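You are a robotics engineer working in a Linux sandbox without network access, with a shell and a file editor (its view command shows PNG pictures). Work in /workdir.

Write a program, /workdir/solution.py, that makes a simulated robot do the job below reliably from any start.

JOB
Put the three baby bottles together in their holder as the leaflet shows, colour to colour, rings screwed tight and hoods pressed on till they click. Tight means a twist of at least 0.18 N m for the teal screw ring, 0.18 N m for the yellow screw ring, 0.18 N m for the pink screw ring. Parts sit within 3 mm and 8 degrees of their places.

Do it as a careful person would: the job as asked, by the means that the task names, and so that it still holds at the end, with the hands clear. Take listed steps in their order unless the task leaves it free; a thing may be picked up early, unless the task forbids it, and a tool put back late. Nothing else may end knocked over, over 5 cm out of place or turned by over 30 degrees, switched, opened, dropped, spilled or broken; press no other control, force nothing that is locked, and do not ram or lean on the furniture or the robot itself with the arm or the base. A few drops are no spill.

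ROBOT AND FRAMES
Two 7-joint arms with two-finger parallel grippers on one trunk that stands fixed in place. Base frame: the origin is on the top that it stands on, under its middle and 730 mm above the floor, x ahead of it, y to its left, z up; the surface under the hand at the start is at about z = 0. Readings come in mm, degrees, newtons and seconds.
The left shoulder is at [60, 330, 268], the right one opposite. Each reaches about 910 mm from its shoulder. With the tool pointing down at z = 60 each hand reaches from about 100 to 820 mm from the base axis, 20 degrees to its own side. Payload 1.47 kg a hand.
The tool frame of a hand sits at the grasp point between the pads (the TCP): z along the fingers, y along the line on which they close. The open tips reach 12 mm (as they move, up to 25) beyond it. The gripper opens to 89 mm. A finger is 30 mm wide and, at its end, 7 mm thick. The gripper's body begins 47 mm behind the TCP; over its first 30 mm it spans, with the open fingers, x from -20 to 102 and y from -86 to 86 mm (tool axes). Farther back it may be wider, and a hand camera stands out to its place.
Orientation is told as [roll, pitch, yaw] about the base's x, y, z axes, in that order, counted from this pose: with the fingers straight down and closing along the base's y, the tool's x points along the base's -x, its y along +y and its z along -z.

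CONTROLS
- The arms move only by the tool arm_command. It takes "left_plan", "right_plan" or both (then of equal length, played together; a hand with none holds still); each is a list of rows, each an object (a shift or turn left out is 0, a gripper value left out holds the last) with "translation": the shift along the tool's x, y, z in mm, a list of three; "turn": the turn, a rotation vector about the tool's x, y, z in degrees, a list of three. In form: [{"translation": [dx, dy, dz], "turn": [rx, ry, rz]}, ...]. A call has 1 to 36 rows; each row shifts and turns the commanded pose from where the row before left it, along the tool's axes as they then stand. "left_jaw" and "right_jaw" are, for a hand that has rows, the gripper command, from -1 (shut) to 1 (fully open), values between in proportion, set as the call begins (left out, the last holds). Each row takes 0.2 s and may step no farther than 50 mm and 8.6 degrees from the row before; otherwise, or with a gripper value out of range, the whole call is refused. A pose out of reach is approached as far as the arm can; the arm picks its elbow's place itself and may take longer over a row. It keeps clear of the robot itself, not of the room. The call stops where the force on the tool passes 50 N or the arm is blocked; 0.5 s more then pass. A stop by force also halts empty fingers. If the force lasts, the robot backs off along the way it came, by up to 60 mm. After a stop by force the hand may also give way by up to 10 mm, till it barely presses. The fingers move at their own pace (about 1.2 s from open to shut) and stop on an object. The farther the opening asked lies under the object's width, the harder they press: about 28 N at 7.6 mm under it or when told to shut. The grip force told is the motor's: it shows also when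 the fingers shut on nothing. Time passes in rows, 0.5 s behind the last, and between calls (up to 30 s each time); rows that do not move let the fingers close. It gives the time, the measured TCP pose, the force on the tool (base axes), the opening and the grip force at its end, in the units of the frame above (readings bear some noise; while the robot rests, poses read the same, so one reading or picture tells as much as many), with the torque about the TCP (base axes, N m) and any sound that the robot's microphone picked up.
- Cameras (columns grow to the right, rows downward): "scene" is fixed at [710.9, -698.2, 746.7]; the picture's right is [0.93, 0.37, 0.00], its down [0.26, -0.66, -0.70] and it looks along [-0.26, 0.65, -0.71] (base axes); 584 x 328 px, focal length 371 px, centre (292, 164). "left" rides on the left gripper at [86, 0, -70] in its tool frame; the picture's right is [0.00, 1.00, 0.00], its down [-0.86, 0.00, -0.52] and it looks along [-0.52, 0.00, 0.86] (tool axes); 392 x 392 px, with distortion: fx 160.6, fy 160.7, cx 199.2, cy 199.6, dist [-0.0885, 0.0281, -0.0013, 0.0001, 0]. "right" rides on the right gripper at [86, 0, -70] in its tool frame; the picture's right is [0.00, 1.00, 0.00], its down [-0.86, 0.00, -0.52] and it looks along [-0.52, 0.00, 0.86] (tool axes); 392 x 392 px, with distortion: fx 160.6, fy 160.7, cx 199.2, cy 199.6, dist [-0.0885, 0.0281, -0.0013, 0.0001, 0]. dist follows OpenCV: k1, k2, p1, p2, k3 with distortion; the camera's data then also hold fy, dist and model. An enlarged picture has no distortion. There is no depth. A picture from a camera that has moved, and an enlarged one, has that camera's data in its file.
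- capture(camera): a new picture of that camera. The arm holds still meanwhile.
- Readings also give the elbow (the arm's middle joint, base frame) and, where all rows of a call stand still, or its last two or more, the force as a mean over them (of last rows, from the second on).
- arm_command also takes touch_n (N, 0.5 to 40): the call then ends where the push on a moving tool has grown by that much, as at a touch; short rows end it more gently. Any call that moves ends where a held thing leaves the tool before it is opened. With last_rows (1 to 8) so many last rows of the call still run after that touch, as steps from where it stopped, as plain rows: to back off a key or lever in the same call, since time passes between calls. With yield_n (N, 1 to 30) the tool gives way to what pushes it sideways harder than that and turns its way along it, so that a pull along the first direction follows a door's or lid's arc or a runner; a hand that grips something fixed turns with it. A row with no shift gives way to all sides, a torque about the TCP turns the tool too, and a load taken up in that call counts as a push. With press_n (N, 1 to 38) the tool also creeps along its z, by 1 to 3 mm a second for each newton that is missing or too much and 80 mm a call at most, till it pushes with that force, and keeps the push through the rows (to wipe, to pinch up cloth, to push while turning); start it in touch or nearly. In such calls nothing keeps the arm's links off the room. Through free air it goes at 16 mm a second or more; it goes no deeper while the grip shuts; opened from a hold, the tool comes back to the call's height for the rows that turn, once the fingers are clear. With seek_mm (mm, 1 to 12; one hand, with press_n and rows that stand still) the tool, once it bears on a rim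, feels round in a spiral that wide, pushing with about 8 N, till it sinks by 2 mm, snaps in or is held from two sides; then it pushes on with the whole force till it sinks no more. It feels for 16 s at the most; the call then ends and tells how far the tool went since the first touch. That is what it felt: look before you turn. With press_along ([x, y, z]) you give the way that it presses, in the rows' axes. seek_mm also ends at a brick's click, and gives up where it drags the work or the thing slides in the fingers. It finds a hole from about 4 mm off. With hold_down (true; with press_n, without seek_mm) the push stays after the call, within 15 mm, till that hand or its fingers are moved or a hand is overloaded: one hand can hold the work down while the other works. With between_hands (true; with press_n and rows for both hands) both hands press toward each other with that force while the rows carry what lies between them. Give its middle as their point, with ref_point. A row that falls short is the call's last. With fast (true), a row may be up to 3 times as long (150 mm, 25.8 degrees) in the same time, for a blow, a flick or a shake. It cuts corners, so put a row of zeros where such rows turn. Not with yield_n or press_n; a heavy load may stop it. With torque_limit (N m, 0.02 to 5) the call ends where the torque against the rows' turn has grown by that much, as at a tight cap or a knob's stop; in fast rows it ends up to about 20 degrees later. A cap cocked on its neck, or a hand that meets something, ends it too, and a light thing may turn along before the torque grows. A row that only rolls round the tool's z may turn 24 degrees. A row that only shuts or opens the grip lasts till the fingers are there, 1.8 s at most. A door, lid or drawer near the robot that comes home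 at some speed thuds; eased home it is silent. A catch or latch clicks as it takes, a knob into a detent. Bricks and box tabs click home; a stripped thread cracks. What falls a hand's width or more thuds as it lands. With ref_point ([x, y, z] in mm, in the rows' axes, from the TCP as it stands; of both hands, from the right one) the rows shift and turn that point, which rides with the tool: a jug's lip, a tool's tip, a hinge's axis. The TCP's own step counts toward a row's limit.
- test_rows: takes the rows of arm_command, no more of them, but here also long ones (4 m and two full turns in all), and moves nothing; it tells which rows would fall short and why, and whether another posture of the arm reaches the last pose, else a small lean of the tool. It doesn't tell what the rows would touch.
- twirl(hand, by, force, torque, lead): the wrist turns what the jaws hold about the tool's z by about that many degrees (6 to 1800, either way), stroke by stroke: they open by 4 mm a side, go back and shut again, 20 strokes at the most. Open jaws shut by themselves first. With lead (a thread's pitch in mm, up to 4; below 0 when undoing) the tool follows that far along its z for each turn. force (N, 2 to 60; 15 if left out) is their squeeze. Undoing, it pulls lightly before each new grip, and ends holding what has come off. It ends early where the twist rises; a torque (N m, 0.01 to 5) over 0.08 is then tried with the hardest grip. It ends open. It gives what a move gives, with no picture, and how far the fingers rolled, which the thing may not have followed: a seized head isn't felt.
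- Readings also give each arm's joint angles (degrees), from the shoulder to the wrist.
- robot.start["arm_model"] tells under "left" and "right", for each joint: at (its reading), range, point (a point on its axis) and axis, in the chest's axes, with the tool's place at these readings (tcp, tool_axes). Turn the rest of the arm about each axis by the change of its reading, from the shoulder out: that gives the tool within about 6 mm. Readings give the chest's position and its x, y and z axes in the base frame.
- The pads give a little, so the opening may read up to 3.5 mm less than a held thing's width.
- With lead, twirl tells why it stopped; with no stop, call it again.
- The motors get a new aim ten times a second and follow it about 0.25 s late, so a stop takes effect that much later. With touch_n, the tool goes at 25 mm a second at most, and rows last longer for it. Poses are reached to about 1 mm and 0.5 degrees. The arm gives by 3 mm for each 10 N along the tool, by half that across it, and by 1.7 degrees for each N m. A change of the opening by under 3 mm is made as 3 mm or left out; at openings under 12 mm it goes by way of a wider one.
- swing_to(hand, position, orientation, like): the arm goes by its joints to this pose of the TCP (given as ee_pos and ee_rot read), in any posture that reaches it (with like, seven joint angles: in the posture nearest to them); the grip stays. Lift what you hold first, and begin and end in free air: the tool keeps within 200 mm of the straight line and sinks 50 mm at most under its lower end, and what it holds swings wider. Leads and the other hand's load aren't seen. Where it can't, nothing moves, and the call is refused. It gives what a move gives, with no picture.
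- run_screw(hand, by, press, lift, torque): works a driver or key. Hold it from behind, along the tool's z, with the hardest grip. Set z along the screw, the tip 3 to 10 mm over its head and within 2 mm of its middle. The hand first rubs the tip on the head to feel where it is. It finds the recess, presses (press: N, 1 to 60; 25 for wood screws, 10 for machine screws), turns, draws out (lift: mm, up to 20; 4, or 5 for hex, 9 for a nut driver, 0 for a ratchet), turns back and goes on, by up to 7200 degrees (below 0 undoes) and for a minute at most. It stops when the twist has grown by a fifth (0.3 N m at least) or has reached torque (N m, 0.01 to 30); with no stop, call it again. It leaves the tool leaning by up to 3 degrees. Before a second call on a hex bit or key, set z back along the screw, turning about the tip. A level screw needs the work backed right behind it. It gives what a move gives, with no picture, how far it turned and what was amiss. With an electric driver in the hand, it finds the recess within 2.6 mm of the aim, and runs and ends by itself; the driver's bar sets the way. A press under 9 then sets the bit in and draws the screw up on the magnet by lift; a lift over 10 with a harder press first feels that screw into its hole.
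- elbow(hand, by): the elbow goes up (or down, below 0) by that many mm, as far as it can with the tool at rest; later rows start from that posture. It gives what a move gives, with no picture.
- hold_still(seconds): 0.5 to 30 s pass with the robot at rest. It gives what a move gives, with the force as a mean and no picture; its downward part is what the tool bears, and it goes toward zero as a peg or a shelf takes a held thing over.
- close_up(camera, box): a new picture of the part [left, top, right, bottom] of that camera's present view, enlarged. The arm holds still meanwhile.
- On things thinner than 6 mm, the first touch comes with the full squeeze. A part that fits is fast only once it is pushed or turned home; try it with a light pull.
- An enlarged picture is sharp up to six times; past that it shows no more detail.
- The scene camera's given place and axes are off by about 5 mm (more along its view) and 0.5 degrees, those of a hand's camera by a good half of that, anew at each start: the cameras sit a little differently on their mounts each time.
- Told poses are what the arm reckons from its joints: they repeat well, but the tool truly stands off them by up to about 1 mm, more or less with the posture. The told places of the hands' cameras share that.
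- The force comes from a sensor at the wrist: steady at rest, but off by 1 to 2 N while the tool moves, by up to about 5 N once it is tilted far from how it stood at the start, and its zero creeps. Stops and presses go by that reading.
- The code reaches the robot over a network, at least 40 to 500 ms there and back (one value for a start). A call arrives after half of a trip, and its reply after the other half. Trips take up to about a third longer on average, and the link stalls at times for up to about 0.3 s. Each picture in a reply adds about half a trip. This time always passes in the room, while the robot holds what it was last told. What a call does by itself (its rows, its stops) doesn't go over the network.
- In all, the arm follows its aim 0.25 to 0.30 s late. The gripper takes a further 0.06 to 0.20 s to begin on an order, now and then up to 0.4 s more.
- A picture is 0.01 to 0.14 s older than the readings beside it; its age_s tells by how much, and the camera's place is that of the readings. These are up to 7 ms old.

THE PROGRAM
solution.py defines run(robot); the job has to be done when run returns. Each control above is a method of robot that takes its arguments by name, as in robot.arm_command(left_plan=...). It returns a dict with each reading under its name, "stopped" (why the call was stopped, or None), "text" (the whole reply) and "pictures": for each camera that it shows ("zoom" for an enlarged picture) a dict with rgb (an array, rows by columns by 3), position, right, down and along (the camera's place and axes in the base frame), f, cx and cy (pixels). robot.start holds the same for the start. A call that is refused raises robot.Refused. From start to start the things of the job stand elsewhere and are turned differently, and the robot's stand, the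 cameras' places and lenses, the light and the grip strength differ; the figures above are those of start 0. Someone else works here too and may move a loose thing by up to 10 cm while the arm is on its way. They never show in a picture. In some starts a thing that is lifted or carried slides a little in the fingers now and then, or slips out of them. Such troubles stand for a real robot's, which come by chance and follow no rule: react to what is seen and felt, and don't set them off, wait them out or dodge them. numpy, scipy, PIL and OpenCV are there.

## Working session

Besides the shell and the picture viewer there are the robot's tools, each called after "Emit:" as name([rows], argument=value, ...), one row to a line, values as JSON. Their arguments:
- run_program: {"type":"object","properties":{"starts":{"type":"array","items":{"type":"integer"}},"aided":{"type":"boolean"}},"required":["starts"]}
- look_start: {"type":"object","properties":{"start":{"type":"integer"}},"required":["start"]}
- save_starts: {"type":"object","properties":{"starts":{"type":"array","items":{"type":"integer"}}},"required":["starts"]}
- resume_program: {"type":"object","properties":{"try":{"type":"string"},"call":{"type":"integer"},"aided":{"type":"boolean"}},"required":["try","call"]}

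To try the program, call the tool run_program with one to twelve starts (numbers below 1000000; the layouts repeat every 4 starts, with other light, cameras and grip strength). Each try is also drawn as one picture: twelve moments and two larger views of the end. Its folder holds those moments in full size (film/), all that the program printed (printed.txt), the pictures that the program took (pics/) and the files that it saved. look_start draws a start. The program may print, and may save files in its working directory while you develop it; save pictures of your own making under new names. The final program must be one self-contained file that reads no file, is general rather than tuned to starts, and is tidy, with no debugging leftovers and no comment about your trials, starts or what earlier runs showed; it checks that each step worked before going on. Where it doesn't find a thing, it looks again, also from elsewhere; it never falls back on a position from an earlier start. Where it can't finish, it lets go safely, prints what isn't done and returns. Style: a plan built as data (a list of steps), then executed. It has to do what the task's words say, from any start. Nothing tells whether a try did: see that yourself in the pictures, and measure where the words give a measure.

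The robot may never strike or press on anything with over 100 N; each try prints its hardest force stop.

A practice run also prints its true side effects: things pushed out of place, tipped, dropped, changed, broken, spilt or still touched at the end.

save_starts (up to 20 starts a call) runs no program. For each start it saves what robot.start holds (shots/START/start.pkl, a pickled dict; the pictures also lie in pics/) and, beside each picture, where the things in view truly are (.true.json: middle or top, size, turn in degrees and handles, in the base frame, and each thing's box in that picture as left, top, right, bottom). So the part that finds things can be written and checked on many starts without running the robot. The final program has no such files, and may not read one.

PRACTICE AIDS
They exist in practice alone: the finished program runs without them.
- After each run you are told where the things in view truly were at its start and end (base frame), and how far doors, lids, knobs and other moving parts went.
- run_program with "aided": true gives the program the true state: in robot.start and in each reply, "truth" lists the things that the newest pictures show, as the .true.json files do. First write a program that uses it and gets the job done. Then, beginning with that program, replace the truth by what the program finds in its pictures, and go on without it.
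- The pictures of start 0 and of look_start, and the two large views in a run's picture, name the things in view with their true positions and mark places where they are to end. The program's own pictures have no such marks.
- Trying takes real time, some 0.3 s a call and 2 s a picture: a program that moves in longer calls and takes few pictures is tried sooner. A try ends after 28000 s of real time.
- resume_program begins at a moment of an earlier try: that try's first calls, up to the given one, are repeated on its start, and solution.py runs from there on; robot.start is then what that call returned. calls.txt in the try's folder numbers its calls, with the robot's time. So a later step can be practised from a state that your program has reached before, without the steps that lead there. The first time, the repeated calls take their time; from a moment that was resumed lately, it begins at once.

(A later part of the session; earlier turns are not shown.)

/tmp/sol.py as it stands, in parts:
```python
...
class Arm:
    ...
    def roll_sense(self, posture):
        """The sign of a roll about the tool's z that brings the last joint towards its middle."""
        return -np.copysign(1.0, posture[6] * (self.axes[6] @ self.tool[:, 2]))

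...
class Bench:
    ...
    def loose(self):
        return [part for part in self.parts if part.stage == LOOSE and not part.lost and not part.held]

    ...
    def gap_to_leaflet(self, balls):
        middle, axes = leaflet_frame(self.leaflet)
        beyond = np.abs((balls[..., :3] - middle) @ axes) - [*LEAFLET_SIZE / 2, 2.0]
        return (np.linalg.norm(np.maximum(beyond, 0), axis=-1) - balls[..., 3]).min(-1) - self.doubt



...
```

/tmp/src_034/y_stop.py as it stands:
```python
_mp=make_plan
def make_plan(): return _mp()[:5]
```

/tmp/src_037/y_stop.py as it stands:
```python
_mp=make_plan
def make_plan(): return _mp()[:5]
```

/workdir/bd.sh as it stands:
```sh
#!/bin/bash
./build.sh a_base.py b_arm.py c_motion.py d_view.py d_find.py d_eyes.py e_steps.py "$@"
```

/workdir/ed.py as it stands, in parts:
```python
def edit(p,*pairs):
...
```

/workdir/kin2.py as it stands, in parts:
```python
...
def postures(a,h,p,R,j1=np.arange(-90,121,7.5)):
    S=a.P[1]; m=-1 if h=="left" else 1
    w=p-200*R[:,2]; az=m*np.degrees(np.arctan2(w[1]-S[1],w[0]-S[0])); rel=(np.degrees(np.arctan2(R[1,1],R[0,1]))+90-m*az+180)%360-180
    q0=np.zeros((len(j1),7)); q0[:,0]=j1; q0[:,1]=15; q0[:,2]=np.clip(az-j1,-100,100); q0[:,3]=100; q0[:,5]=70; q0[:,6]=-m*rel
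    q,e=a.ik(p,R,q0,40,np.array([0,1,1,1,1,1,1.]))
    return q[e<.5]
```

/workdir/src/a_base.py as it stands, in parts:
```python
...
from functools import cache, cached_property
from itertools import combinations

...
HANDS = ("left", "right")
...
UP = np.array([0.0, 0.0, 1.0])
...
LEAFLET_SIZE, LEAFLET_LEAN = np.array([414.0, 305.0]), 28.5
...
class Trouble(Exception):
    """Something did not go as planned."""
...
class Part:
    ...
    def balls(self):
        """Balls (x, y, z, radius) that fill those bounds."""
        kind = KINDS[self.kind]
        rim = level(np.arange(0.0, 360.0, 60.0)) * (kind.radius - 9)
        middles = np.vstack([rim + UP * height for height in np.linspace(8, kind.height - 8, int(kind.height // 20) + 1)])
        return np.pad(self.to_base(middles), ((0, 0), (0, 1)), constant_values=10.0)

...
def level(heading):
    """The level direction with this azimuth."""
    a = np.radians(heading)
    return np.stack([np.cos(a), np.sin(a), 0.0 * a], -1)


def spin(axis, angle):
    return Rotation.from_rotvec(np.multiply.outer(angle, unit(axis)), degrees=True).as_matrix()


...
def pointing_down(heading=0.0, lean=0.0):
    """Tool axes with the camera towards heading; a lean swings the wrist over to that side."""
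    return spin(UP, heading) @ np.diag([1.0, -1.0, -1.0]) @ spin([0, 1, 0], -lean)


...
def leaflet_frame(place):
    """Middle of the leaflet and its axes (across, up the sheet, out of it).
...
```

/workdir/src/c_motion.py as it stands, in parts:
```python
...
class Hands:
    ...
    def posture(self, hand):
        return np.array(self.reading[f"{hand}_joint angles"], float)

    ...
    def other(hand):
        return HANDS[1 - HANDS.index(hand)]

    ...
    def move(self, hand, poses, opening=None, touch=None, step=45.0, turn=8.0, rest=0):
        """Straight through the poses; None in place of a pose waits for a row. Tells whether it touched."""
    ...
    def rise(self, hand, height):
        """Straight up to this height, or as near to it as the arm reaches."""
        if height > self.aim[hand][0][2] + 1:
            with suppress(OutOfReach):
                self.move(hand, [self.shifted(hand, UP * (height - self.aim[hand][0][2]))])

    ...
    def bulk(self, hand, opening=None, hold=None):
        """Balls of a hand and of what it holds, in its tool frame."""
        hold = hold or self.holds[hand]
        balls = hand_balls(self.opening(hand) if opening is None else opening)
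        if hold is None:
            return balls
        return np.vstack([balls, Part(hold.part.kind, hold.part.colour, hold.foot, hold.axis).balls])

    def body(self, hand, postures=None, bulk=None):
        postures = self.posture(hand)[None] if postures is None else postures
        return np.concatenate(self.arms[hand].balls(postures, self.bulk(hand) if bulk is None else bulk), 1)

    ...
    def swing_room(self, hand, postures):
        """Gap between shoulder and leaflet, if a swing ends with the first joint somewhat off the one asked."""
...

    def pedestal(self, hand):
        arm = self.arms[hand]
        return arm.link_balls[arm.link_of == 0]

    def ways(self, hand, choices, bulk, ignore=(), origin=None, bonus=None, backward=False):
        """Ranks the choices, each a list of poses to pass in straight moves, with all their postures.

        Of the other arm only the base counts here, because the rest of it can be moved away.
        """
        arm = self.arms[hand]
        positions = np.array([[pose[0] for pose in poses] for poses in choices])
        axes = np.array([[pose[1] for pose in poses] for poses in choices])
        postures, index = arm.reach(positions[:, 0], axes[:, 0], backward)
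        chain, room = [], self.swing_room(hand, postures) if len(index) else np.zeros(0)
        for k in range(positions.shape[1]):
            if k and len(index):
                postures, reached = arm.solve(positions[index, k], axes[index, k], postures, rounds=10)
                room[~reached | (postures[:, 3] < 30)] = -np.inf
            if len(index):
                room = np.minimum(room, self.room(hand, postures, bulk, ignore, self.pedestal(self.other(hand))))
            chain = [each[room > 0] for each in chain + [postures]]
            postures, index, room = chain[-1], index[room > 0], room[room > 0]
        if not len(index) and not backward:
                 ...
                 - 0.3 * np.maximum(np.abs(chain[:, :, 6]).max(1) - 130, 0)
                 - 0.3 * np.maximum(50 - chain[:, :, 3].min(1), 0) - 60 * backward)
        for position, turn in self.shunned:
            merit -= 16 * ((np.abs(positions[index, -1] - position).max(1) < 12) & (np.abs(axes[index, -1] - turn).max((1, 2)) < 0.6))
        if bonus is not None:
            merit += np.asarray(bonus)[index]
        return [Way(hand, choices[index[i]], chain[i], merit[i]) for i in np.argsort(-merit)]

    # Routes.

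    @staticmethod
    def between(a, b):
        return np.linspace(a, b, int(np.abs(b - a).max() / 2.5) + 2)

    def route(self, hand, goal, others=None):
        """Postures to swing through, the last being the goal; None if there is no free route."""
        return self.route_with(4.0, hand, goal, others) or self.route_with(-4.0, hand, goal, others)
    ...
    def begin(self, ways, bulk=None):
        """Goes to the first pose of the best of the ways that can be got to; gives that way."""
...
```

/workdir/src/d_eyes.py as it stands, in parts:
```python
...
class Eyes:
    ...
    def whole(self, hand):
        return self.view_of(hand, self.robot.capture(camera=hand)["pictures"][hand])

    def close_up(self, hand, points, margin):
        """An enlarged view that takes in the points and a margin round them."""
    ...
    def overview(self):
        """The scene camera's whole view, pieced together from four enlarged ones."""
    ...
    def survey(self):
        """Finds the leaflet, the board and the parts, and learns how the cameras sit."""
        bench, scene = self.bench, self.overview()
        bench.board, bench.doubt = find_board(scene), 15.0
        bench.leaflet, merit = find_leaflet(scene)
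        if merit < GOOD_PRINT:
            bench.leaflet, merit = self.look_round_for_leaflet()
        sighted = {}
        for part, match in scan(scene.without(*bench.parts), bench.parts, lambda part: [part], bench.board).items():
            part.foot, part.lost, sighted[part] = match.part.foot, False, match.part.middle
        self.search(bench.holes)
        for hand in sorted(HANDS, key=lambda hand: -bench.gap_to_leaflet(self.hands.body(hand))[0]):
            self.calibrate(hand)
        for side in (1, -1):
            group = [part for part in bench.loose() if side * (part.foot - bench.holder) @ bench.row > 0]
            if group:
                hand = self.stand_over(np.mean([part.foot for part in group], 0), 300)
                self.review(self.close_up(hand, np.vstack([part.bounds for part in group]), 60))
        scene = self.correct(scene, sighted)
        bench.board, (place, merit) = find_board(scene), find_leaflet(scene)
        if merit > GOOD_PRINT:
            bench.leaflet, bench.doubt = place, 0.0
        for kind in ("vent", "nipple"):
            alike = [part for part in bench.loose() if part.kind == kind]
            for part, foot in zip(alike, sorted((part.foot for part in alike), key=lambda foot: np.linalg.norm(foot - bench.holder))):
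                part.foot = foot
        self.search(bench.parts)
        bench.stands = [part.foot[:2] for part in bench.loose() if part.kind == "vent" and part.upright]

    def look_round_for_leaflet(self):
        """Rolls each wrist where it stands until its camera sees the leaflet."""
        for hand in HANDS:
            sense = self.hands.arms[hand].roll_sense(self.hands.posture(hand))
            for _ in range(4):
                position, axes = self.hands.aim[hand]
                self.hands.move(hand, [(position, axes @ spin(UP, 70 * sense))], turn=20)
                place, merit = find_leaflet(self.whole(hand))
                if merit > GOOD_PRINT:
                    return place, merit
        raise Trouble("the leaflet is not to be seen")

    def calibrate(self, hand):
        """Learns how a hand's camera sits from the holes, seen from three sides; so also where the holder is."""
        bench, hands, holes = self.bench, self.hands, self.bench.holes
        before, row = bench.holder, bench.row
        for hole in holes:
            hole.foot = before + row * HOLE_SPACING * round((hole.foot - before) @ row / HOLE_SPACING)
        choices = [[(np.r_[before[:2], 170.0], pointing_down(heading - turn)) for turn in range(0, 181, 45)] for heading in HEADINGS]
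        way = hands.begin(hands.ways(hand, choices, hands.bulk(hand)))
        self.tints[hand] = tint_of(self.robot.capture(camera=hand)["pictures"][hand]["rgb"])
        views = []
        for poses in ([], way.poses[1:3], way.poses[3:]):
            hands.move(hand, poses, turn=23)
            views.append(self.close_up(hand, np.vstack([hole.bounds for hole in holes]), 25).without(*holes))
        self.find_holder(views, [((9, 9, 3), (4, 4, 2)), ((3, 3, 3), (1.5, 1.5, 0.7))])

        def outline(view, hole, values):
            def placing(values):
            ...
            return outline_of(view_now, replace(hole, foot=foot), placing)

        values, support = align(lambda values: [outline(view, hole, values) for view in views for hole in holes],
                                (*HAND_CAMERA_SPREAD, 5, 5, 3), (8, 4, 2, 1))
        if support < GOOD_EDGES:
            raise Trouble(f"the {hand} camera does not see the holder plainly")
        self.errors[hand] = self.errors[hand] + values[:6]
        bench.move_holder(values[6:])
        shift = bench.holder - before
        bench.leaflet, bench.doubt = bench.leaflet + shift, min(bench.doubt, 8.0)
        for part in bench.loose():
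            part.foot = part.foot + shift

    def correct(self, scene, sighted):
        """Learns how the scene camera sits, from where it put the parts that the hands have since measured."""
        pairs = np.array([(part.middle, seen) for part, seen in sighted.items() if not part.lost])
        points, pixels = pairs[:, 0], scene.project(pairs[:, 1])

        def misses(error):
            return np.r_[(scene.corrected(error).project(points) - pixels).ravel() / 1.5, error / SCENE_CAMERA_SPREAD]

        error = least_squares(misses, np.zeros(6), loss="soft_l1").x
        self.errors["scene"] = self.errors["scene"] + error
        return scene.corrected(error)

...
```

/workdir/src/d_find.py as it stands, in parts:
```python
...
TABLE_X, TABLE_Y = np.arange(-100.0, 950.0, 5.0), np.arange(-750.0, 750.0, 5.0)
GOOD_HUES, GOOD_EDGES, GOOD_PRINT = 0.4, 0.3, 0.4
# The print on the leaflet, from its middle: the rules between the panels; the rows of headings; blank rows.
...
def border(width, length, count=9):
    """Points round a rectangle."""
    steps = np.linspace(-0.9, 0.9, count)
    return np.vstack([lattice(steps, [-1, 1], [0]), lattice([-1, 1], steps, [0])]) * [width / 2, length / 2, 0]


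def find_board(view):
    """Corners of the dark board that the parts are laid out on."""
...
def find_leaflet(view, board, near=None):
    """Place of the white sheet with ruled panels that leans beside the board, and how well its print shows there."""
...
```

```bash
cd /workdir; cat > /tmp/e.py <<'E'
from ed import edit
edit("d_find.py",("0.4, 0.3, 0.4","0.4, 0.3, 0.55"))
edit("c_motion.py",
("""    def pedestal(self, hand):""",'''    def within_turn(self, hand, postures):
        """Which postures the first joint can be turned to without the shoulder passing through the leaflet."""
        arm, now = self.arms[hand], self.posture(hand)[0]
        firsts = np.r_[now, np.arange(-180.0, 181.0, 5.0)]
        links, _ = arm.balls(np.outer(firsts, np.eye(7)[0]), np.zeros((1, 4)))
        gaps = self.bench.gap_to_leaflet(links[:, (arm.link_of == 1) | (arm.link_of == 2)])
        barred = firsts[gaps < min(10.0, gaps[0] - 3)]
        return (postures[:, 0] > barred[barred < now].max(initial=-180)) & (postures[:, 0] < barred[barred > now].min(initial=180))

    def pedestal(self, hand):'''),
("""        chain, room = [], self.swing_room(hand, postures) if len(index) else np.zeros(0)
""","""        postures, index = (each[self.within_turn(hand, postures)] for each in (postures, index))
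        chain, room = [], self.swing_room(hand, postures) if len(index) else np.zeros(0)
"""))
edit("d_eyes.py",
(("        bench, scene = self.bench, self.overview()\n        bench.board, bench.doubt","        sighted = {}"),
"""        bench, scene = self.bench, self.overview()
        bench.board = find_board(scene)
        bench.leaflet, bench.doubt = self.look_for_leaflet(scene), 15.0
"""),
("""        for hand in sorted(HANDS, key=lambda hand: -bench.gap_to_leaflet(self.hands.body(hand))[0]):
            self.calibrate(hand)
""","""        first = self.calibrate(HANDS)
        self.measure_leaflet(first)
        self.calibrate([self.hands.other(first)])
"""),
(("        scene = self.correct(scene, sighted)\n","        for kind in (\"vent\", \"nipple\"):"),
"""        bench.board = find_board(self.correct(scene, sighted))
"""),
(("    def look_round_for_leaflet(self):","        before, row = bench.holder, bench.row"),
'''    def views_from_here(self):
        """Views for which the hands only rise and roll, as nothing is known yet of what stands round them."""
        for hand in HANDS:
            self.hands.rise(hand, 400)
        yield self.overview()
        for hand in HANDS:
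            sense = self.hands.arms[hand].roll_sense(self.hands.posture(hand))
            for _ in range(4):
                position, axes = self.hands.aim[hand]
                self.hands.move(hand, [(position, axes @ spin(UP, 60 * sense))], turn=20)
                yield self.whole(hand)

    def look_for_leaflet(self, scene):
        """Roughly where the leaflet stands."""
        found = []
        for view in chain([scene], self.views_from_here()):
            found.append(find_leaflet(view, self.bench.board))
            if found[-1][1] > GOOD_PRINT:
                break
        place, merit = max(found, key=lambda each: each[1])
        if merit < 0.75 * GOOD_PRINT:
            raise Trouble("the leaflet is not to be seen")
        return place

    def measure_leaflet(self, hand):
        """Measures the leaflet from the front, since the arms pass close by it."""
        bench, hands = self.bench, self.hands
        (middle, axes), facing = leaflet_frame(bench.leaflet), bench.leaflet[2]
        offs = np.array([0, 15, -15, 30, -30])
        for out, height, lean in ((170, 310, 15), (230, 240, 30), (120, 380, 0)):
            choices = [[(bench.leaflet * [1, 1, 0] + out * level(facing + off) + height * UP, pointing_down(facing + off, lean))]
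                       for off in offs]
            with suppress(Trouble):
                hands.begin(hands.ways(hand, choices, hands.bulk(hand), bonus=-0.2 * np.abs(offs)))
                view = self.close_up(hand, middle + border(*LEAFLET_SIZE) @ axes.T, 30)
                place, merit = find_leaflet(view, bench.board, bench.leaflet)
                if merit > GOOD_PRINT:
                    bench.leaflet, bench.doubt = place, 0.0
                    return

    def calibrate(self, candidates):
        """Learns how a hand's camera sits from the holes, seen from three sides; so also where the holder is.

        It takes that one of the candidates whose arm has the most room, and gives it.
        """
        bench, hands, holes = self.bench, self.hands, self.bench.holes
'''),
("""        way = hands.begin(hands.ways(hand, choices, hands.bulk(hand)))
        self.tints[hand]""","""        ways = [way for hand in candidates for way in hands.ways(
            hand, choices, hands.bulk(hand), bonus=np.full(len(choices), 0.2 * min(bench.gap_to_leaflet(hands.body(hand))[0], 60)))]
        way = hands.begin(sorted(ways, key=lambda way: -way.merit))
        hand = way.hand
        self.tints[hand]"""),
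(("        shift = bench.holder - before\n","    def correct(self, scene, sighted):"),
'''        if len(candidates) > 1:
            shift = bench.holder - before
            bench.leaflet, bench.doubt = bench.leaflet + shift, 8.0
            for part in bench.loose():
                part.foot = part.foot + shift
        return hand

'''))
edit("a_base.py",("from itertools import combinations","from itertools import chain, combinations"))
s=open("/workdir/src/c_motion.py").read(); i=s.index("        chain, room = []"); j=s.index("    # Routes.")
open("/workdir/src/c_motion.py","w").write(s[:i]+s[i:j].replace("chain","passed")+s[j:])
E
./py.sh /tmp/e.py; cat stop.sh; cat src/y_log.py | sed -n 1,90p
```

```text
#!/bin/bash
# stop.sh K : y_stop.py cuts the plan after K steps
printf '_mp=make_plan\ndef make_plan(): return _mp()[:%d]\n' $1 > src/y_stop.py
import pickle, time, builtins
NAMES={"vented bottle":"bottle","vent tube":"vent","bottle nipple":"nipple","screw ring":"ring","bottle hood":"hood"}
def things(truth):
    out=[]
    for t in truth or []:
        for n,k in NAMES.items():
            if n in t["name"]:
                c=t["name"].split()[0]; c=c if c in COLOURS else None
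                out.append((k,c,np.array(t["centre"],float),t))
        if t["name"]=="bottle holder":
            for c,v in zip(COLOURS,(-86,0,86)): out.append(("hole",c,np.r_[t["centre"][:2],43.0]+v*level(t["yaw"]),t))
    return out
class Logged:
    """Development wrapper: logs each call."""
    def __init__(s, robot):
        s.r=robot; s.start=robot.start; s.Refused=robot.Refused; s.n=globals().get('N0',0); s.last=robot.start; s.f=open("log.txt","w"); s.truth=None
    def note(s,*a):
        s.f.write(" ".join(str(x) for x in a)+"\n"); s.f.flush()
    def __getattr__(s,name):
        fn=getattr(s.r,name)
        def call(**kw):
            s.n+=1
            try: r=fn(**kw)
            except s.Refused as e:
                s.note(s.n,name,"REFUSED",e,kw); raise
            h=kw.get("hand") or ("left" if "left_plan" in kw else "right" if "right_plan" in kw else None)
            if h:
                s.last=r
                o={k.replace(h+"_",""):(len(v) if k.endswith("plan") else round((v+1)*44.5) if k.endswith("jaw") else v) for k,v in kw.items() if k not in("hand","position","orientation","like","press_along")}
                j=np.round(r[h+"_joint angles"]).astype(int).tolist()
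                ex=f" want {np.round(kw['like']).astype(int).tolist()}" if "like" in kw and np.abs(np.array(kw["like"])-j).max()>3 else ""
                s.note(f"{s.n} [{r['time_s']:.0f}] {h[0]} {name[:5]} {o if o else ''} p{r[h+'_ee_pos']} r{r[h+'_ee_rot']} F{r[h+'_wrist_force']} M{r[h+'_moment']} w{r[h+'_grip_width']} g{r[h+'_grasp_force']} J{j}{ex}".replace("'","").replace(", ",","),(r["stopped"] or "")[:(400 if "seek_mm" in kw else 90)],r.get("heard") or "")
                if "seek_mm" in kw: s.note("   text",r["text"].split("time_s")[0][:400].replace("\n"," "))
            else:
                s.note(s.n,name,kw.get("camera",""),r.get("heard") or ""); s.truth=r.get("truth")
            s.reply=r
            return r
        return call
def off(part):
    T=[t for t in things(LOG.truth) if t[0]==part.kind and t[1] in(part.colour,None)]
    if not T: return ""
    t=min(T,key=lambda t:np.linalg.norm(t[2]-part.middle))
    return f"err {np.round(part.middle-t[2],1).tolist()} true tilt {t[3]['tilt']} yaw {t[3]['yaw']}"
def _wrap(name):
    fn=globals()[name]
    def w(view,part,*a):
        r=fn(view,part,*a); m=best(r) if isinstance(r,list) else r; p=m.part
        if not _depth[0] or name=="fit_fallen":
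            LOG.note(f"   {name} {p.kind} {p.colour} m {m.merit:.2f} at {np.round(p.foot,1).tolist()} tilt {slant(p.axis):.0f} az {azimuth(p.axis):.0f}",off(p))
            if m.merit<1.15 or name=="fit_fallen":
                v=copy(view); v.__dict__.pop("hues",None); v.colours=np.clip(v.colours,0,255).astype(np.uint8)
                pickle.dump(dict(view=dict(vars(v),others=[vars(o) for o in v.others]),part=vars(part) if name!="fit_fallen" else [vars(q) for q in part],args=a,fit=vars(p),truth=LOG.truth),open(f"f{LOG.n:04d}_{name}_{p.kind}.pkl","wb"))
        return r
    def deep(view,part,*a):
        _depth[0]+=1
        try: return w(view,part,*a)
        finally: _depth[0]-=1
    globals()[name]=deep if name=="fit_fallen" else w
_depth=[0]
for _n in ("fit_resting","fit_fallen","fit_seated","fit_held"): _wrap(_n)
_scan=scan
def scan(view,wanted,*a):
    F=_scan(view,wanted,*a)
    LOG.note("   scan for",len(wanted),"found",len(F),[f"{p.kind} {p.colour} {np.round(m.part.middle).tolist()} tilt {slant(m.part.axis):.0f} m {m.merit:.2f}" for p,m in F.items()] if len(F)<5 else "")
    return F
_survey=Eyes.survey
def _s(self):
    _survey(self); LOG.note("   leaflet",np.round(self.bench.leaflet,1).tolist(),"errors",{k:np.round(v,2).tolist() for k,v in self.errors.items()})
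Eyes.survey=_s
_do=Assembler.do
def _d(self,step):
    pickle.dump(dict(parts=[vars(p) for p in self.bench.parts],bench={k:v for k,v in vars(self.bench).items() if k not in("parts","holes")},errors=self.eyes.errors,tints=self.eyes.tints,lenses={k:{a:b for a,b in vars(v).items() if a!="colours"} for k,v in self.eyes.lenses.items()},surveyed=self.surveyed,holds={h:v and (self.bench.parts.index(v.part),v.foot,v.axis) for h,v in self.hands.holds.items()}),open(f"s{LOG.n:04d}.pkl","wb"))
    return _do(self,step)
Assembler.do=_d
_run=run
def run(robot):
    global LOG, print
    LOG=Logged(robot); t=time.time(); c=time.process_time()
    pickle.dump(globals().get("START0",robot.start),open("start.pkl","wb"))
    def print(*a):
        LOG.note("##",*a)
        if not str(a[0]).startswith(("Next","The ")): builtins.print(f"[{LOG.n} {LOG.last['time_s']:.0f}]",*a)
    try: _run(LOG)
    finally: print(f"real: {time.time()-t:.0f} s, cpu {time.process_time()-c:.0f} s")
_nudge=Assembler.nudge
def _n(self,part,ways):
    LOG.note("## nudge",part,"from",np.round(part.middle).tolist(),"by",np.round(ways[0].poses[-1][0]-ways[0].poses[2][0]).tolist()); _nudge(self,part,ways)
Assembler.nudge=_n
```

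```bash
cd /workdir; ls; wc -l src/*; cat bd.sh; cat py.sh; cat stop.sh; cat src/y_stop.py
```

```text
__pycache__
acc.py
acc2.py
acc3.py
accs.py
bd.sh
bt.sh
build.sh
calib.pkl
col.py
dm.py
e1.py
e10.py
e11.py
e12.py
e13.py
e2.py
e3.py
e4.py
e5.py
e6.py
e7.py
e8.py
e9.py
ed.py
ev.sh
fit1.py
fit2.py
ft.py
fv.py
hm.py
kin.py
kin2.py
lf.py
lg.sh
lib.py
mc.py
mk.sh
mock.py
mocks.sh
montage.py
off.py
ov.py
pics
py.sh
rect.py
rs.sh
runs
scn.py
shots
show.py
solution.py
src
start0
stop.sh
t1.py
t2.py
t3.py
t4.py
t5.py
t6.py
t7.py
t8.py
tr.sh
vis.py
   194 src/a_base.py
   240 src/b_arm.py
   345 src/c_motion.py
   336 src/d_eyes.py
   312 src/d_find.py
   298 src/d_view.py
   579 src/e_steps.py
    94 src/x_truth.py
    53 src/y_lay.py
    88 src/y_log.py
     1 src/y_par.py
    12 src/y_resume.py
    12 src/y_resume_now.py
    15 src/y_shoot.py
     2 src/y_stop.py
    19 src/z_exp.py
  2600 total
#!/bin/bash
./build.sh a_base.py b_arm.py c_motion.py d_view.py d_find.py d_eyes.py e_steps.py "$@"
#!/bin/bash
cd /workdir; PYTHONPATH=/workdir:$PYTHONPATH exec python3 "$@"
#!/bin/bash
# stop.sh K : y_stop.py cuts the plan after K steps
printf '_mp=make_plan\ndef make_plan(): return _mp()[:%d]\n' $1 > src/y_stop.py
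_mp=make_plan
def make_plan(): return _mp()[:11]
```

```bash
cd /workdir; cat src/a_base.py src/b_arm.py
```

```text
"""Puts three vented baby bottles together in their holder.

Lengths are in mm and angles in degrees, in the robot's base frame unless said otherwise.
A pose is a pair (position, axes), with the tool's x, y and z as the columns of axes.
"""
from collections import Counter, namedtuple
from contextlib import suppress
from copy import copy
from dataclasses import dataclass, field, replace
from functools import cache, cached_property
from itertools import chain, combinations

import cv2
import numpy as np
from scipy.optimize import least_squares, linear_sum_assignment
from scipy.spatial.transform import Rotation

HANDS = ("left", "right")
COLOURS = ("teal", "yellow", "pink")
UP = np.array([0.0, 0.0, 1.0])

BOARD_SIZE, BOARD_TOP = np.array([335.0, 920.0]), 9.0
HOLDER_SIZE, HOLDER_TOP = np.array([260.0, 88.0]), 43.0
HOLE_SPACING = 86.0
LEAFLET_SIZE, LEAFLET_LEAN = np.array([414.0, 305.0]), 28.5
PITCH = 3.0
TWIST_AIMED = 0.27      # N m; half as much again as the job asks for

# radius, height: the part's bulk.  onto: what it is set on.  seat: height of its foot when it is set there.
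# entry: how far above that it meets the opening or rim that guides it.  drop: from how far it may be let go.
# grip: height of the grasp point over its foot.  girth: its width there.  wide, shut: jaw openings round it and on it.
Kind = namedtuple("Kind", "radius height onto seat entry drop grip girth wide shut", defaults=[None] * 6)
KINDS = {
    "hole": Kind(44.0, 0.0, None, HOLDER_TOP),
    "bottle": Kind(26.0, 96.0, "hole", 15.0, 28.0, 10.0, 76.0, 52.0, 70, 43),
    "vent": Kind(20.3, 67.0, "bottle", 50.2, 10.0, 8.0, 84.0, 39.8, 56, 31),
    "nipple": Kind(20.3, 39.0, "vent", 114.5, 4.0, 5.5, 30.0, 30.8, 50, 22),
    "ring": Kind(26.3, 21.0, "nipple", 105.2, 10.0, 2.5, 37.0, 46.5, 64, 37),
    "hood": Kind(27.0, 48.0, "ring", 113.2, 9.0, 2.5, 47.0, 53.5, 70, 42),
}
RING_HOME = 99.7        # height of a ring's foot at the end of its thread


class Trouble(Exception):
    """Something did not go as planned."""


class OutOfReach(Trouble):
    """An arm has gone as far as it can."""


# How far a part has come: a hood is fast once it has clicked, a ring once it is tight.
LOOSE, SET, RUN_DOWN, FAST = range(4)


@dataclass(eq=False)
class Part:
    """A round thing: foot is the middle of its underside, axis points from there to its top."""
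    kind: str
    colour: str
    foot: np.ndarray
    axis: np.ndarray = field(default_factory=UP.copy)
    stage: int = LOOSE
    held: bool = False
    lost: bool = False
    squeeze: np.ndarray = field(default_factory=np.eye(3).copy)

    def __str__(self):
        return f"{self.kind} for the {self.colour} bottle" if self.kind in ("vent", "nipple") else f"{self.colour} {self.kind}"

    @property
    def hue(self):
        """The thin yellow rim of a hole may look as pale as wood."""
        if (self.kind, self.colour) == ("hole", "yellow"):
            return "warm"
        return {"vent": "blue", "nipple": "knob"}.get(self.kind, self.colour)

    @property
    def middle(self):
        return self.foot + self.axis * KINDS[self.kind].height / 2

    @property
    def bulk(self):
        """The middle of what shows most of the part's colour."""
        return self.foot + self.axis * {"bottle": 53.0, "vent": 60.0, "nipple": 14.0}.get(self.kind, KINDS[self.kind].height / 2)

    @property
    def upright(self):
        return slant(self.axis) < 45

    @property
    def lying(self):
        return 45 <= slant(self.axis) < 135

    @property
    def frame(self):
        across = unit(np.cross(self.axis, [0.31, 0.95, 0.02]))
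        return self.squeeze @ np.stack([across, np.cross(self.axis, across), self.axis], 1)

    @property
    def bounds(self):
        """Points round the part's foot and top."""
        rim = level(np.arange(0.0, 360.0, 30.0)) * KINDS[self.kind].radius
        return self.to_base(np.vstack([rim, rim + UP * KINDS[self.kind].height]))

    @property
    def balls(self):
        """Balls (x, y, z, radius) that fill those bounds."""
        kind = KINDS[self.kind]
        rim = level(np.arange(0.0, 360.0, 60.0)) * (kind.radius - 9)
        middles = np.vstack([rim + UP * height for height in np.linspace(8, kind.height - 8, int(kind.height // 20) + 1)])
        return np.pad(self.to_base(middles), ((0, 0), (0, 1)), constant_values=10.0)

    def turned(self, turn):
        """The part, turned about its middle."""
        return replace(self, foot=self.middle + turn @ (self.foot - self.middle), axis=turn @ self.axis)

    def to_base(self, points):
        return self.foot + points @ self.frame.T

    def to_own(self, points):
        return (points - self.foot) @ np.linalg.inv(self.frame).T


# ---------------------------------------------------------------- geometry

def unit(v):
    v = np.asarray(v, float)
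    return v / np.maximum(np.linalg.norm(v, axis=-1, keepdims=True), 1e-9)


def wrap(angle):
    return (angle + 180.0) % 360.0 - 180.0


def ramp(x, zero, one):
    return np.clip((x - zero) / (one - zero), 0.0, 1.0)


def lattice(*ranges):
    """All combinations of the values, one to a row."""
    return np.stack(np.meshgrid(*ranges, indexing="ij"), -1).reshape(-1, len(ranges)).astype(float)


def azimuth(v):
    return np.degrees(np.arctan2(v[..., 1], v[..., 0]))


def level(heading):
    """The level direction with this azimuth."""
    a = np.radians(heading)
    return np.stack([np.cos(a), np.sin(a), 0.0 * a], -1)


def spin(axis, angle):
    return Rotation.from_rotvec(np.multiply.outer(angle, unit(axis)), degrees=True).as_matrix()


def slant(axis):
    """Angle between a direction and the vertical."""
    return float(np.degrees(np.arccos(np.clip(axis[2], -1.0, 1.0))))


def tilted(tilt, count):
    """Directions all round, at this angle to the vertical."""
    return level(np.arange(count) * 360.0 / count) * np.sin(np.radians(tilt)) + UP * np.cos(np.radians(tilt))


def inside(corners, point):
    """How far a point lies inside an outline; below zero it is outside."""
    return cv2.pointPolygonTest(corners, (float(point[0]), float(point[1])), True)


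def pointing_down(heading=0.0, lean=0.0):
    """Tool axes with the camera towards heading; a lean swings the wrist over to that side."""
    return spin(UP, heading) @ np.diag([1.0, -1.0, -1.0]) @ spin([0, 1, 0], -lean)


def axes_of(rpy):
    return Rotation.from_euler("xyz", rpy, degrees=True).as_matrix() @ pointing_down(180.0)


def rpy_of(axes):
    return Rotation.from_matrix(axes @ pointing_down(180.0).T).as_euler("xyz", degrees=True)


def leaflet_frame(place):
    """Middle of the leaflet and its axes (across, up the sheet, out of it).

    Its place is the middle of its lower edge (x, y) and the heading that it faces.
    """
    heading, lean = place[..., 2], np.radians(LEAFLET_LEAN)
    across, rise = level(heading + 90.0), UP * np.cos(lean) - level(heading) * np.sin(lean)
    return place * [1, 1, 0] + 2 * UP + rise * LEAFLET_SIZE[1] / 2, np.stack([across, rise, np.cross(across, rise)], -1)
# ---------------------------------------------------------------- the robot's body

# Rows of balls that fill the links of an arm that points straight up:
# link, first and last middle (ahead, inward, up from the shoulder), radius, count.
LINK_BALLS = [
    (0, (0, 0, -225), (0, 0, -60), 50, 5),
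    (1, (0, -2, 0), (0, 45, 0), 49, 2),
    (2, (-19, 92, -19), (-19, 92, 122), 29, 6),
    (2, (19, 92, -19), (19, 92, 122), 29, 6),
    (2, (0, 72, 0), (0, 72, 104), 48, 4),
    (2, (0, 40, 104), (0, 0, 104), 47, 2),
    (2, (0, 0, 140), (0, 0, 200), 44, 3),
    (3, (5, 0, 230), (52, 0, 293), 47, 3),
    (4, (52, -35, 293), (52, -68, 293), 46, 2),
    (4, (25, -68, 320), (-25, -55, 365), 45, 3),
    (4, (-25, 0, 360), (-25, 0, 460), 45, 4),
    (5, (-25, 0, 490), (-25, -52, 555), 42, 3),
    (5, (-25, -56, 585), (-25, -52, 635), 41, 2),
    (6, (-25, -15, 635), (-25, 22, 635), 43, 2),
    (6, (-52, 14, 628), (-101, 0, 618), 44, 3),
    (6, (-70, 6, 655), (-70, 6, 655), 44, 1),
    (6, (-101, 0, 650), (-101, 0, 720), 43, 3),
]
MAST_BALLS = np.array([(-25, 0, 20, 55)] + [(-25, 0, z, 42) for z in range(70, 800, 45)], float)
FINGER_BALLS, JAW_BALLS = 12, 20


def hand_balls(opening):
    """Balls (x, y, z, radius) that fill a hand, in its tool frame; the fingers come first, then the rest of the jaws."""
    half = opening / 2
    balls = [(x, side * (half + 6), z, 8) for side in (1, -1) for x in (-8, 8) for z in (15, 3, -9)]
    for side in (1, -1):
        balls += [(0, side * (half + 9), -24, 13), (0, side * (half + 24), -38, 13),
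                  (0, side * (half + 39), -32 - 0.4 * opening, 11), (0, side * 54, -72, 12)]
    balls += [(0, side * y, z, r) for y, z, r in ((26, -70, 26), (26, -100, 30), (13, -130, 35))
              for side in (-1, 0, 1)]
    balls += [(-44, 0, -92, 21), (-44, 0, -109, 21), (92, 0, -82, 21), (70, 0, -100, 10), (50, 0, -113, 10)]
    return np.array(balls, float)


def gap_between(a, b):
    """Least gap between two sets of balls (..., count, 4); leading dimensions broadcast."""
    squares = (a[..., :3] ** 2).sum(-1)[..., None] + (b[..., :3] ** 2).sum(-1)[..., None, :]
    squares -= 2 * a[..., :3] @ np.swapaxes(b[..., :3], -1, -2)
    return (np.sqrt(np.maximum(squares, 0)) - a[..., 3, None] - b[..., None, :, 3]).min((-1, -2))


class Arm:
    """Kinematics and bulk of one arm; every method takes many postures at once."""

    def __init__(self, start, hand):
        model = start["arm_model"][hand]
        origin, chest = np.array(start["chest position"]), np.array(start["chest axes"]).T
        self.mirror = -1 if hand == "left" else 1
        self.limits = np.array(model["range"]) + [6, -6]
        self.points = np.array(model["point"]) @ chest.T + origin
        self.axes = unit(np.array(model["axis"]) @ chest.T)
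        turns, shifts = (each[0] for each in self.frames(-np.array([model["at"]])))
        self.points = np.einsum("kij,kj->ki", turns[:7], self.points) + shifts[:7]
        self.axes = np.einsum("kij,kj->ki", turns[:7], self.axes)
        self.tcp = turns[7] @ (chest @ model["tcp"] + origin) + shifts[7]
        self.tool = turns[7] @ chest @ np.array(model["tool_axes"]).T
        self.shoulder = self.points[1]
        rows = [(link, *(self.shoulder + chest @ (middle * [1, self.mirror, 1])), radius)
                for link, first, last, radius, count in LINK_BALLS for middle in np.linspace(first, last, count)]
        self.link_of, self.link_balls = np.array(rows)[:, 0].astype(int), np.array(rows)[:, 1:]

    def frames(self, postures):
        turns, shifts = [np.tile(np.eye(3), (len(postures), 1, 1))], [np.zeros((len(postures), 3))]
        for point, axis, angles in zip(self.points, self.axes, postures.T):
            turn = spin(axis, angles)
            shifts.append(shifts[-1] + np.einsum("nij,nj->ni", turns[-1], point - turn @ point))
            turns.append(turns[-1] @ turn)
        return np.stack(turns, 1), np.stack(shifts, 1)

    def pose(self, posture):
        turns, shifts = self.frames(posture[None])
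        return turns[0, 7] @ self.tcp + shifts[0, 7], turns[0, 7] @ self.tool

    def roll_sense(self, posture):
        """The sign of a roll about the tool's z that brings the last joint towards its middle."""
        return -np.copysign(1.0, posture[6] * (self.axes[6] @ self.tool[:, 2]))

    def solve(self, position, axes, postures, keep_first=False, rounds=25):
        """Moves the postures the least way to the poses; also tells which of them got there."""
        postures = np.array(postures, float)
        for _ in range(rounds):
            turns, shifts = self.frames(postures)
            tcp = turns[:, 7] @ self.tcp + shifts[:, 7]
            twist = Rotation.from_matrix(axes @ np.swapaxes(turns[:, 7] @ self.tool, 1, 2)).as_rotvec()
            error = np.concatenate([(position - tcp) / 300, twist], 1)
            joint_axes = np.einsum("nkij,kj->nki", turns[:, :7], self.axes)
            joint_points = np.einsum("nkij,kj->nki", turns[:, :7], self.points) + shifts[:, :7]
            effect = np.concatenate([np.cross(joint_axes, tcp[:, None] - joint_points) / 300, joint_axes], 2)
            effect[:, 0] *= not keep_first
            step = effect @ np.linalg.solve(np.swapaxes(effect, 1, 2) @ effect + 1e-3 * np.eye(6), error[..., None])
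            step = step[..., 0] / np.maximum(1, np.abs(step).max(1) / 0.4)
            postures = np.clip(postures + np.degrees(step), *self.limits.T)
        return postures, np.linalg.norm(error, axis=1) < 0.002

    def reach(self, positions, axes, backward):
        """Elbow-up postures for the poses, with the first joint set in steps; and the pose of each.

        Backward ones have the shoulder turned the other way round.
        """
        firsts = np.arange(-160.0, 161.0, 20.0) if backward else np.arange(-100.0, 121.0, 10.0)
        index = np.repeat(np.arange(len(positions)), len(firsts))
        positions, axes, firsts = positions[index], axes[index], np.resize(firsts, len(index))
        bearing = azimuth(positions - 200 * axes[:, :, 2] - self.shoulder)
        seeds = np.tile([0.0, -25.0 if backward else 15.0, 0.0, 100.0, 0.0, 70.0, 0.0], (len(index), 1))
        seeds[:, 0], seeds[:, 2] = firsts, wrap(self.mirror * bearing - firsts)
        seeds[:, 6] = -self.mirror * wrap(azimuth(axes[:, :, 1]) + 90 - bearing)
        near = np.abs(wrap(seeds[:, 2] + 180 * backward)) < 75
        if not near.any():
            return seeds[near], index[near]
        postures, reached = self.solve(positions[near], axes[near], seeds[near], keep_first=True)
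        reached &= (np.abs(wrap(postures[:, 2] + 180 * backward)) < 80) & (postures[:, 3] > 35) & (postures[:, 5] > 12)
        return postures[reached], index[near][reached]

    def balls(self, postures, hand):
        """Balls of the links and of the hand (given in the tool frame), in these postures."""
        turns, shifts = self.frames(postures)
        links = np.einsum("nkij,kj->nki", turns[:, self.link_of], self.link_balls[:, :3]) + shifts[:, self.link_of]
        held = np.einsum("nij,kj->nki", turns[:, 7], hand[:, :3] @ self.tool.T + self.tcp) + shifts[:, 7:]
        return tuple(np.concatenate([middles, np.broadcast_to(radii[:, None], (*middles.shape[:2], 1))], 2)
                     for middles, radii in ((links, self.link_balls[:, 3]), (held, hand[:, 3])))


class Bench:
    """What is known to stand on the table; doubt is how far off the leaflet may still be."""

    def __init__(self):
        self.parts = [Part(kind, colour, UP * (HOLDER_TOP if kind == "hole" else BOARD_TOP),
                           stage=SET if kind == "hole" else LOOSE, lost=True) for kind in KINDS for colour in COLOURS]
        self.holes = self.parts[:len(COLOURS)]
        self.stands = []
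        self.board = self.leaflet = None
        self.doubt = 0.0

    def find(self, kind, colour):
        return next(part for part in self.parts if (part.kind, part.colour) == (kind, colour))

    def base_of(self, part):
        return self.find(KINDS[part.kind].onto, part.colour)

    def stack(self, colour):
        """The hole of a colour and what has been set in it, from below."""
        return [part for part in self.parts if part.colour == colour and part.stage > LOOSE]

    def loose(self):
        return [part for part in self.parts if part.stage == LOOSE and not part.lost and not part.held]

    def at(self, spot):
        """The parts that stand over one another at a spot."""
        return [part for part in self.parts if np.linalg.norm((part.middle - spot)[:2]) < 15]

    @property
    def holder(self):
        return np.mean([hole.foot for hole in self.holes], 0)

    @property
    def row(self):
        """Direction of the row of holes."""
        return unit(max((a.foot - b.foot for a, b in combinations(self.holes, 2)), key=np.linalg.norm))

    def carried(self, part, moves):
        """How a part in the holder shifts if that is moved by (x, y, turn)."""
        arm = part.foot - self.holder
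        return moves * [1, 1, 0] + spin(UP, moves[..., 2]) @ arm - arm

    def move_holder(self, move):
        for part, shift in [(part, self.carried(part, move)) for part in self.parts if part.stage > LOOSE]:
            part.foot = part.foot + shift

    def beside_holder(self, points):
        """Level distance of points from the holder."""
        offsets = (points[..., :3] - self.holder) @ np.stack([self.row, np.cross(UP, self.row)], 1)
        return np.linalg.norm(np.maximum(np.abs(offsets) - HOLDER_SIZE / 2, 0), axis=-1)

    def floors(self, spot):
        """Heights at which a thing may rest at a spot."""
        edge, holder = inside(self.board, spot), self.beside_holder(spot)
        return [height for height, possible in ((BOARD_TOP, edge > -15), (0.0, edge < 15), (HOLDER_TOP, holder < 15)) if possible]

    def has_room_for(self, part):
        """A loose part cannot rest inside the holder's body."""
        return part.kind == "hole" or self.beside_holder(part.middle) > 5 or part.bounds[:, 2].min() > HOLDER_TOP - 10

    def may_lean(self, part):
        """Whether a loose part is near anything that it could lean on."""
        kind, middle = KINDS[part.kind], np.r_[part.middle[:2], BOARD_TOP, 0.0][None]
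        gap = min(self.gap_to_things(middle), self.gap_to_leaflet(middle), abs(inside(self.board, part.middle)))
        return gap < np.hypot(kind.radius, kind.height / 2) + 15

    def free_spots(self, near, count=8):
        """Spots on the board with room round them, some way apart, those near a point first."""
        spots = lattice(*(np.arange(low, high, 20.0) for low, high in zip(self.board.min(0), self.board.max(0))), [BOARD_TOP])
        columns, found = self.columns(), []
        room = (np.linalg.norm(spots[:, None, :2] - columns[:, :2], axis=2) - columns[:, 2]).min(1)
        room = np.min([room, self.beside_holder(spots), [1.4 * inside(self.board, spot) for spot in spots]], 0)
        merits = np.minimum(room, 110) - 0.06 * np.linalg.norm(spots - near, axis=1)
        for index in np.argsort(-merits):
            if room[index] > 50 and all(np.linalg.norm(spots[index] - spot) > 70 for spot in found):
                found.append(spots[index])
        return found[:count]

    def columns(self, ignore=()):
        """Upright cylinders (x, y, radius, top) that cover the things."""
        rows = [(x, y, 11.0, 55.0) for x, y in self.stands]
        for part in self.parts:
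            if not (part.held or part.lost or part in ignore):
                kind, rise = KINDS[part.kind], abs(part.axis[2])
                spread = np.sqrt(max(0.0, 1 - rise ** 2))
                rows.append((*part.middle[:2], kind.radius + spread * kind.height / 2,
                             part.middle[2] + rise * kind.height / 2 + spread * kind.radius))
        return np.array(rows or [(0.0, 0.0, 0.0, 0.0)])

    def top_near(self, a, b, within, ignore=()):
        """Height of the tallest thing that stands near the line from a to b."""
        columns = self.columns(ignore)
        along, offsets = (b - a)[:2], columns[:, :2] - a[:2]
        share = np.clip(offsets @ along / max(along @ along, 1.0), 0, 1)
        near = np.linalg.norm(offsets - share[:, None] * along, axis=1) < within + columns[:, 2]
        return columns[near, 3].max(initial=BOARD_TOP)

    def gap_to_things(self, balls, ignore=()):
        columns = self.columns(ignore)
        beside = np.hypot(balls[..., 0, None] - columns[:, 0], balls[..., 1, None] - columns[:, 1]) - columns[:, 2]
        above = balls[..., 2, None] - columns[:, 3]
        if not any(hole in ignore for hole in self.holes):
            beside = np.concatenate([beside, self.beside_holder(balls)[..., None]], -1)
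            above = np.concatenate([above, balls[..., 2, None] - HOLDER_TOP], -1)
        return (np.hypot(np.maximum(beside, 0), np.maximum(above, 0)) - balls[..., 3, None]).min((-1, -2))

    def gap_to_leaflet(self, balls):
        middle, axes = leaflet_frame(self.leaflet)
        beyond = np.abs((balls[..., :3] - middle) @ axes) - [*LEAFLET_SIZE / 2, 2.0]
        return (np.linalg.norm(np.maximum(beyond, 0), axis=-1) - balls[..., 3]).min(-1) - self.doubt
```

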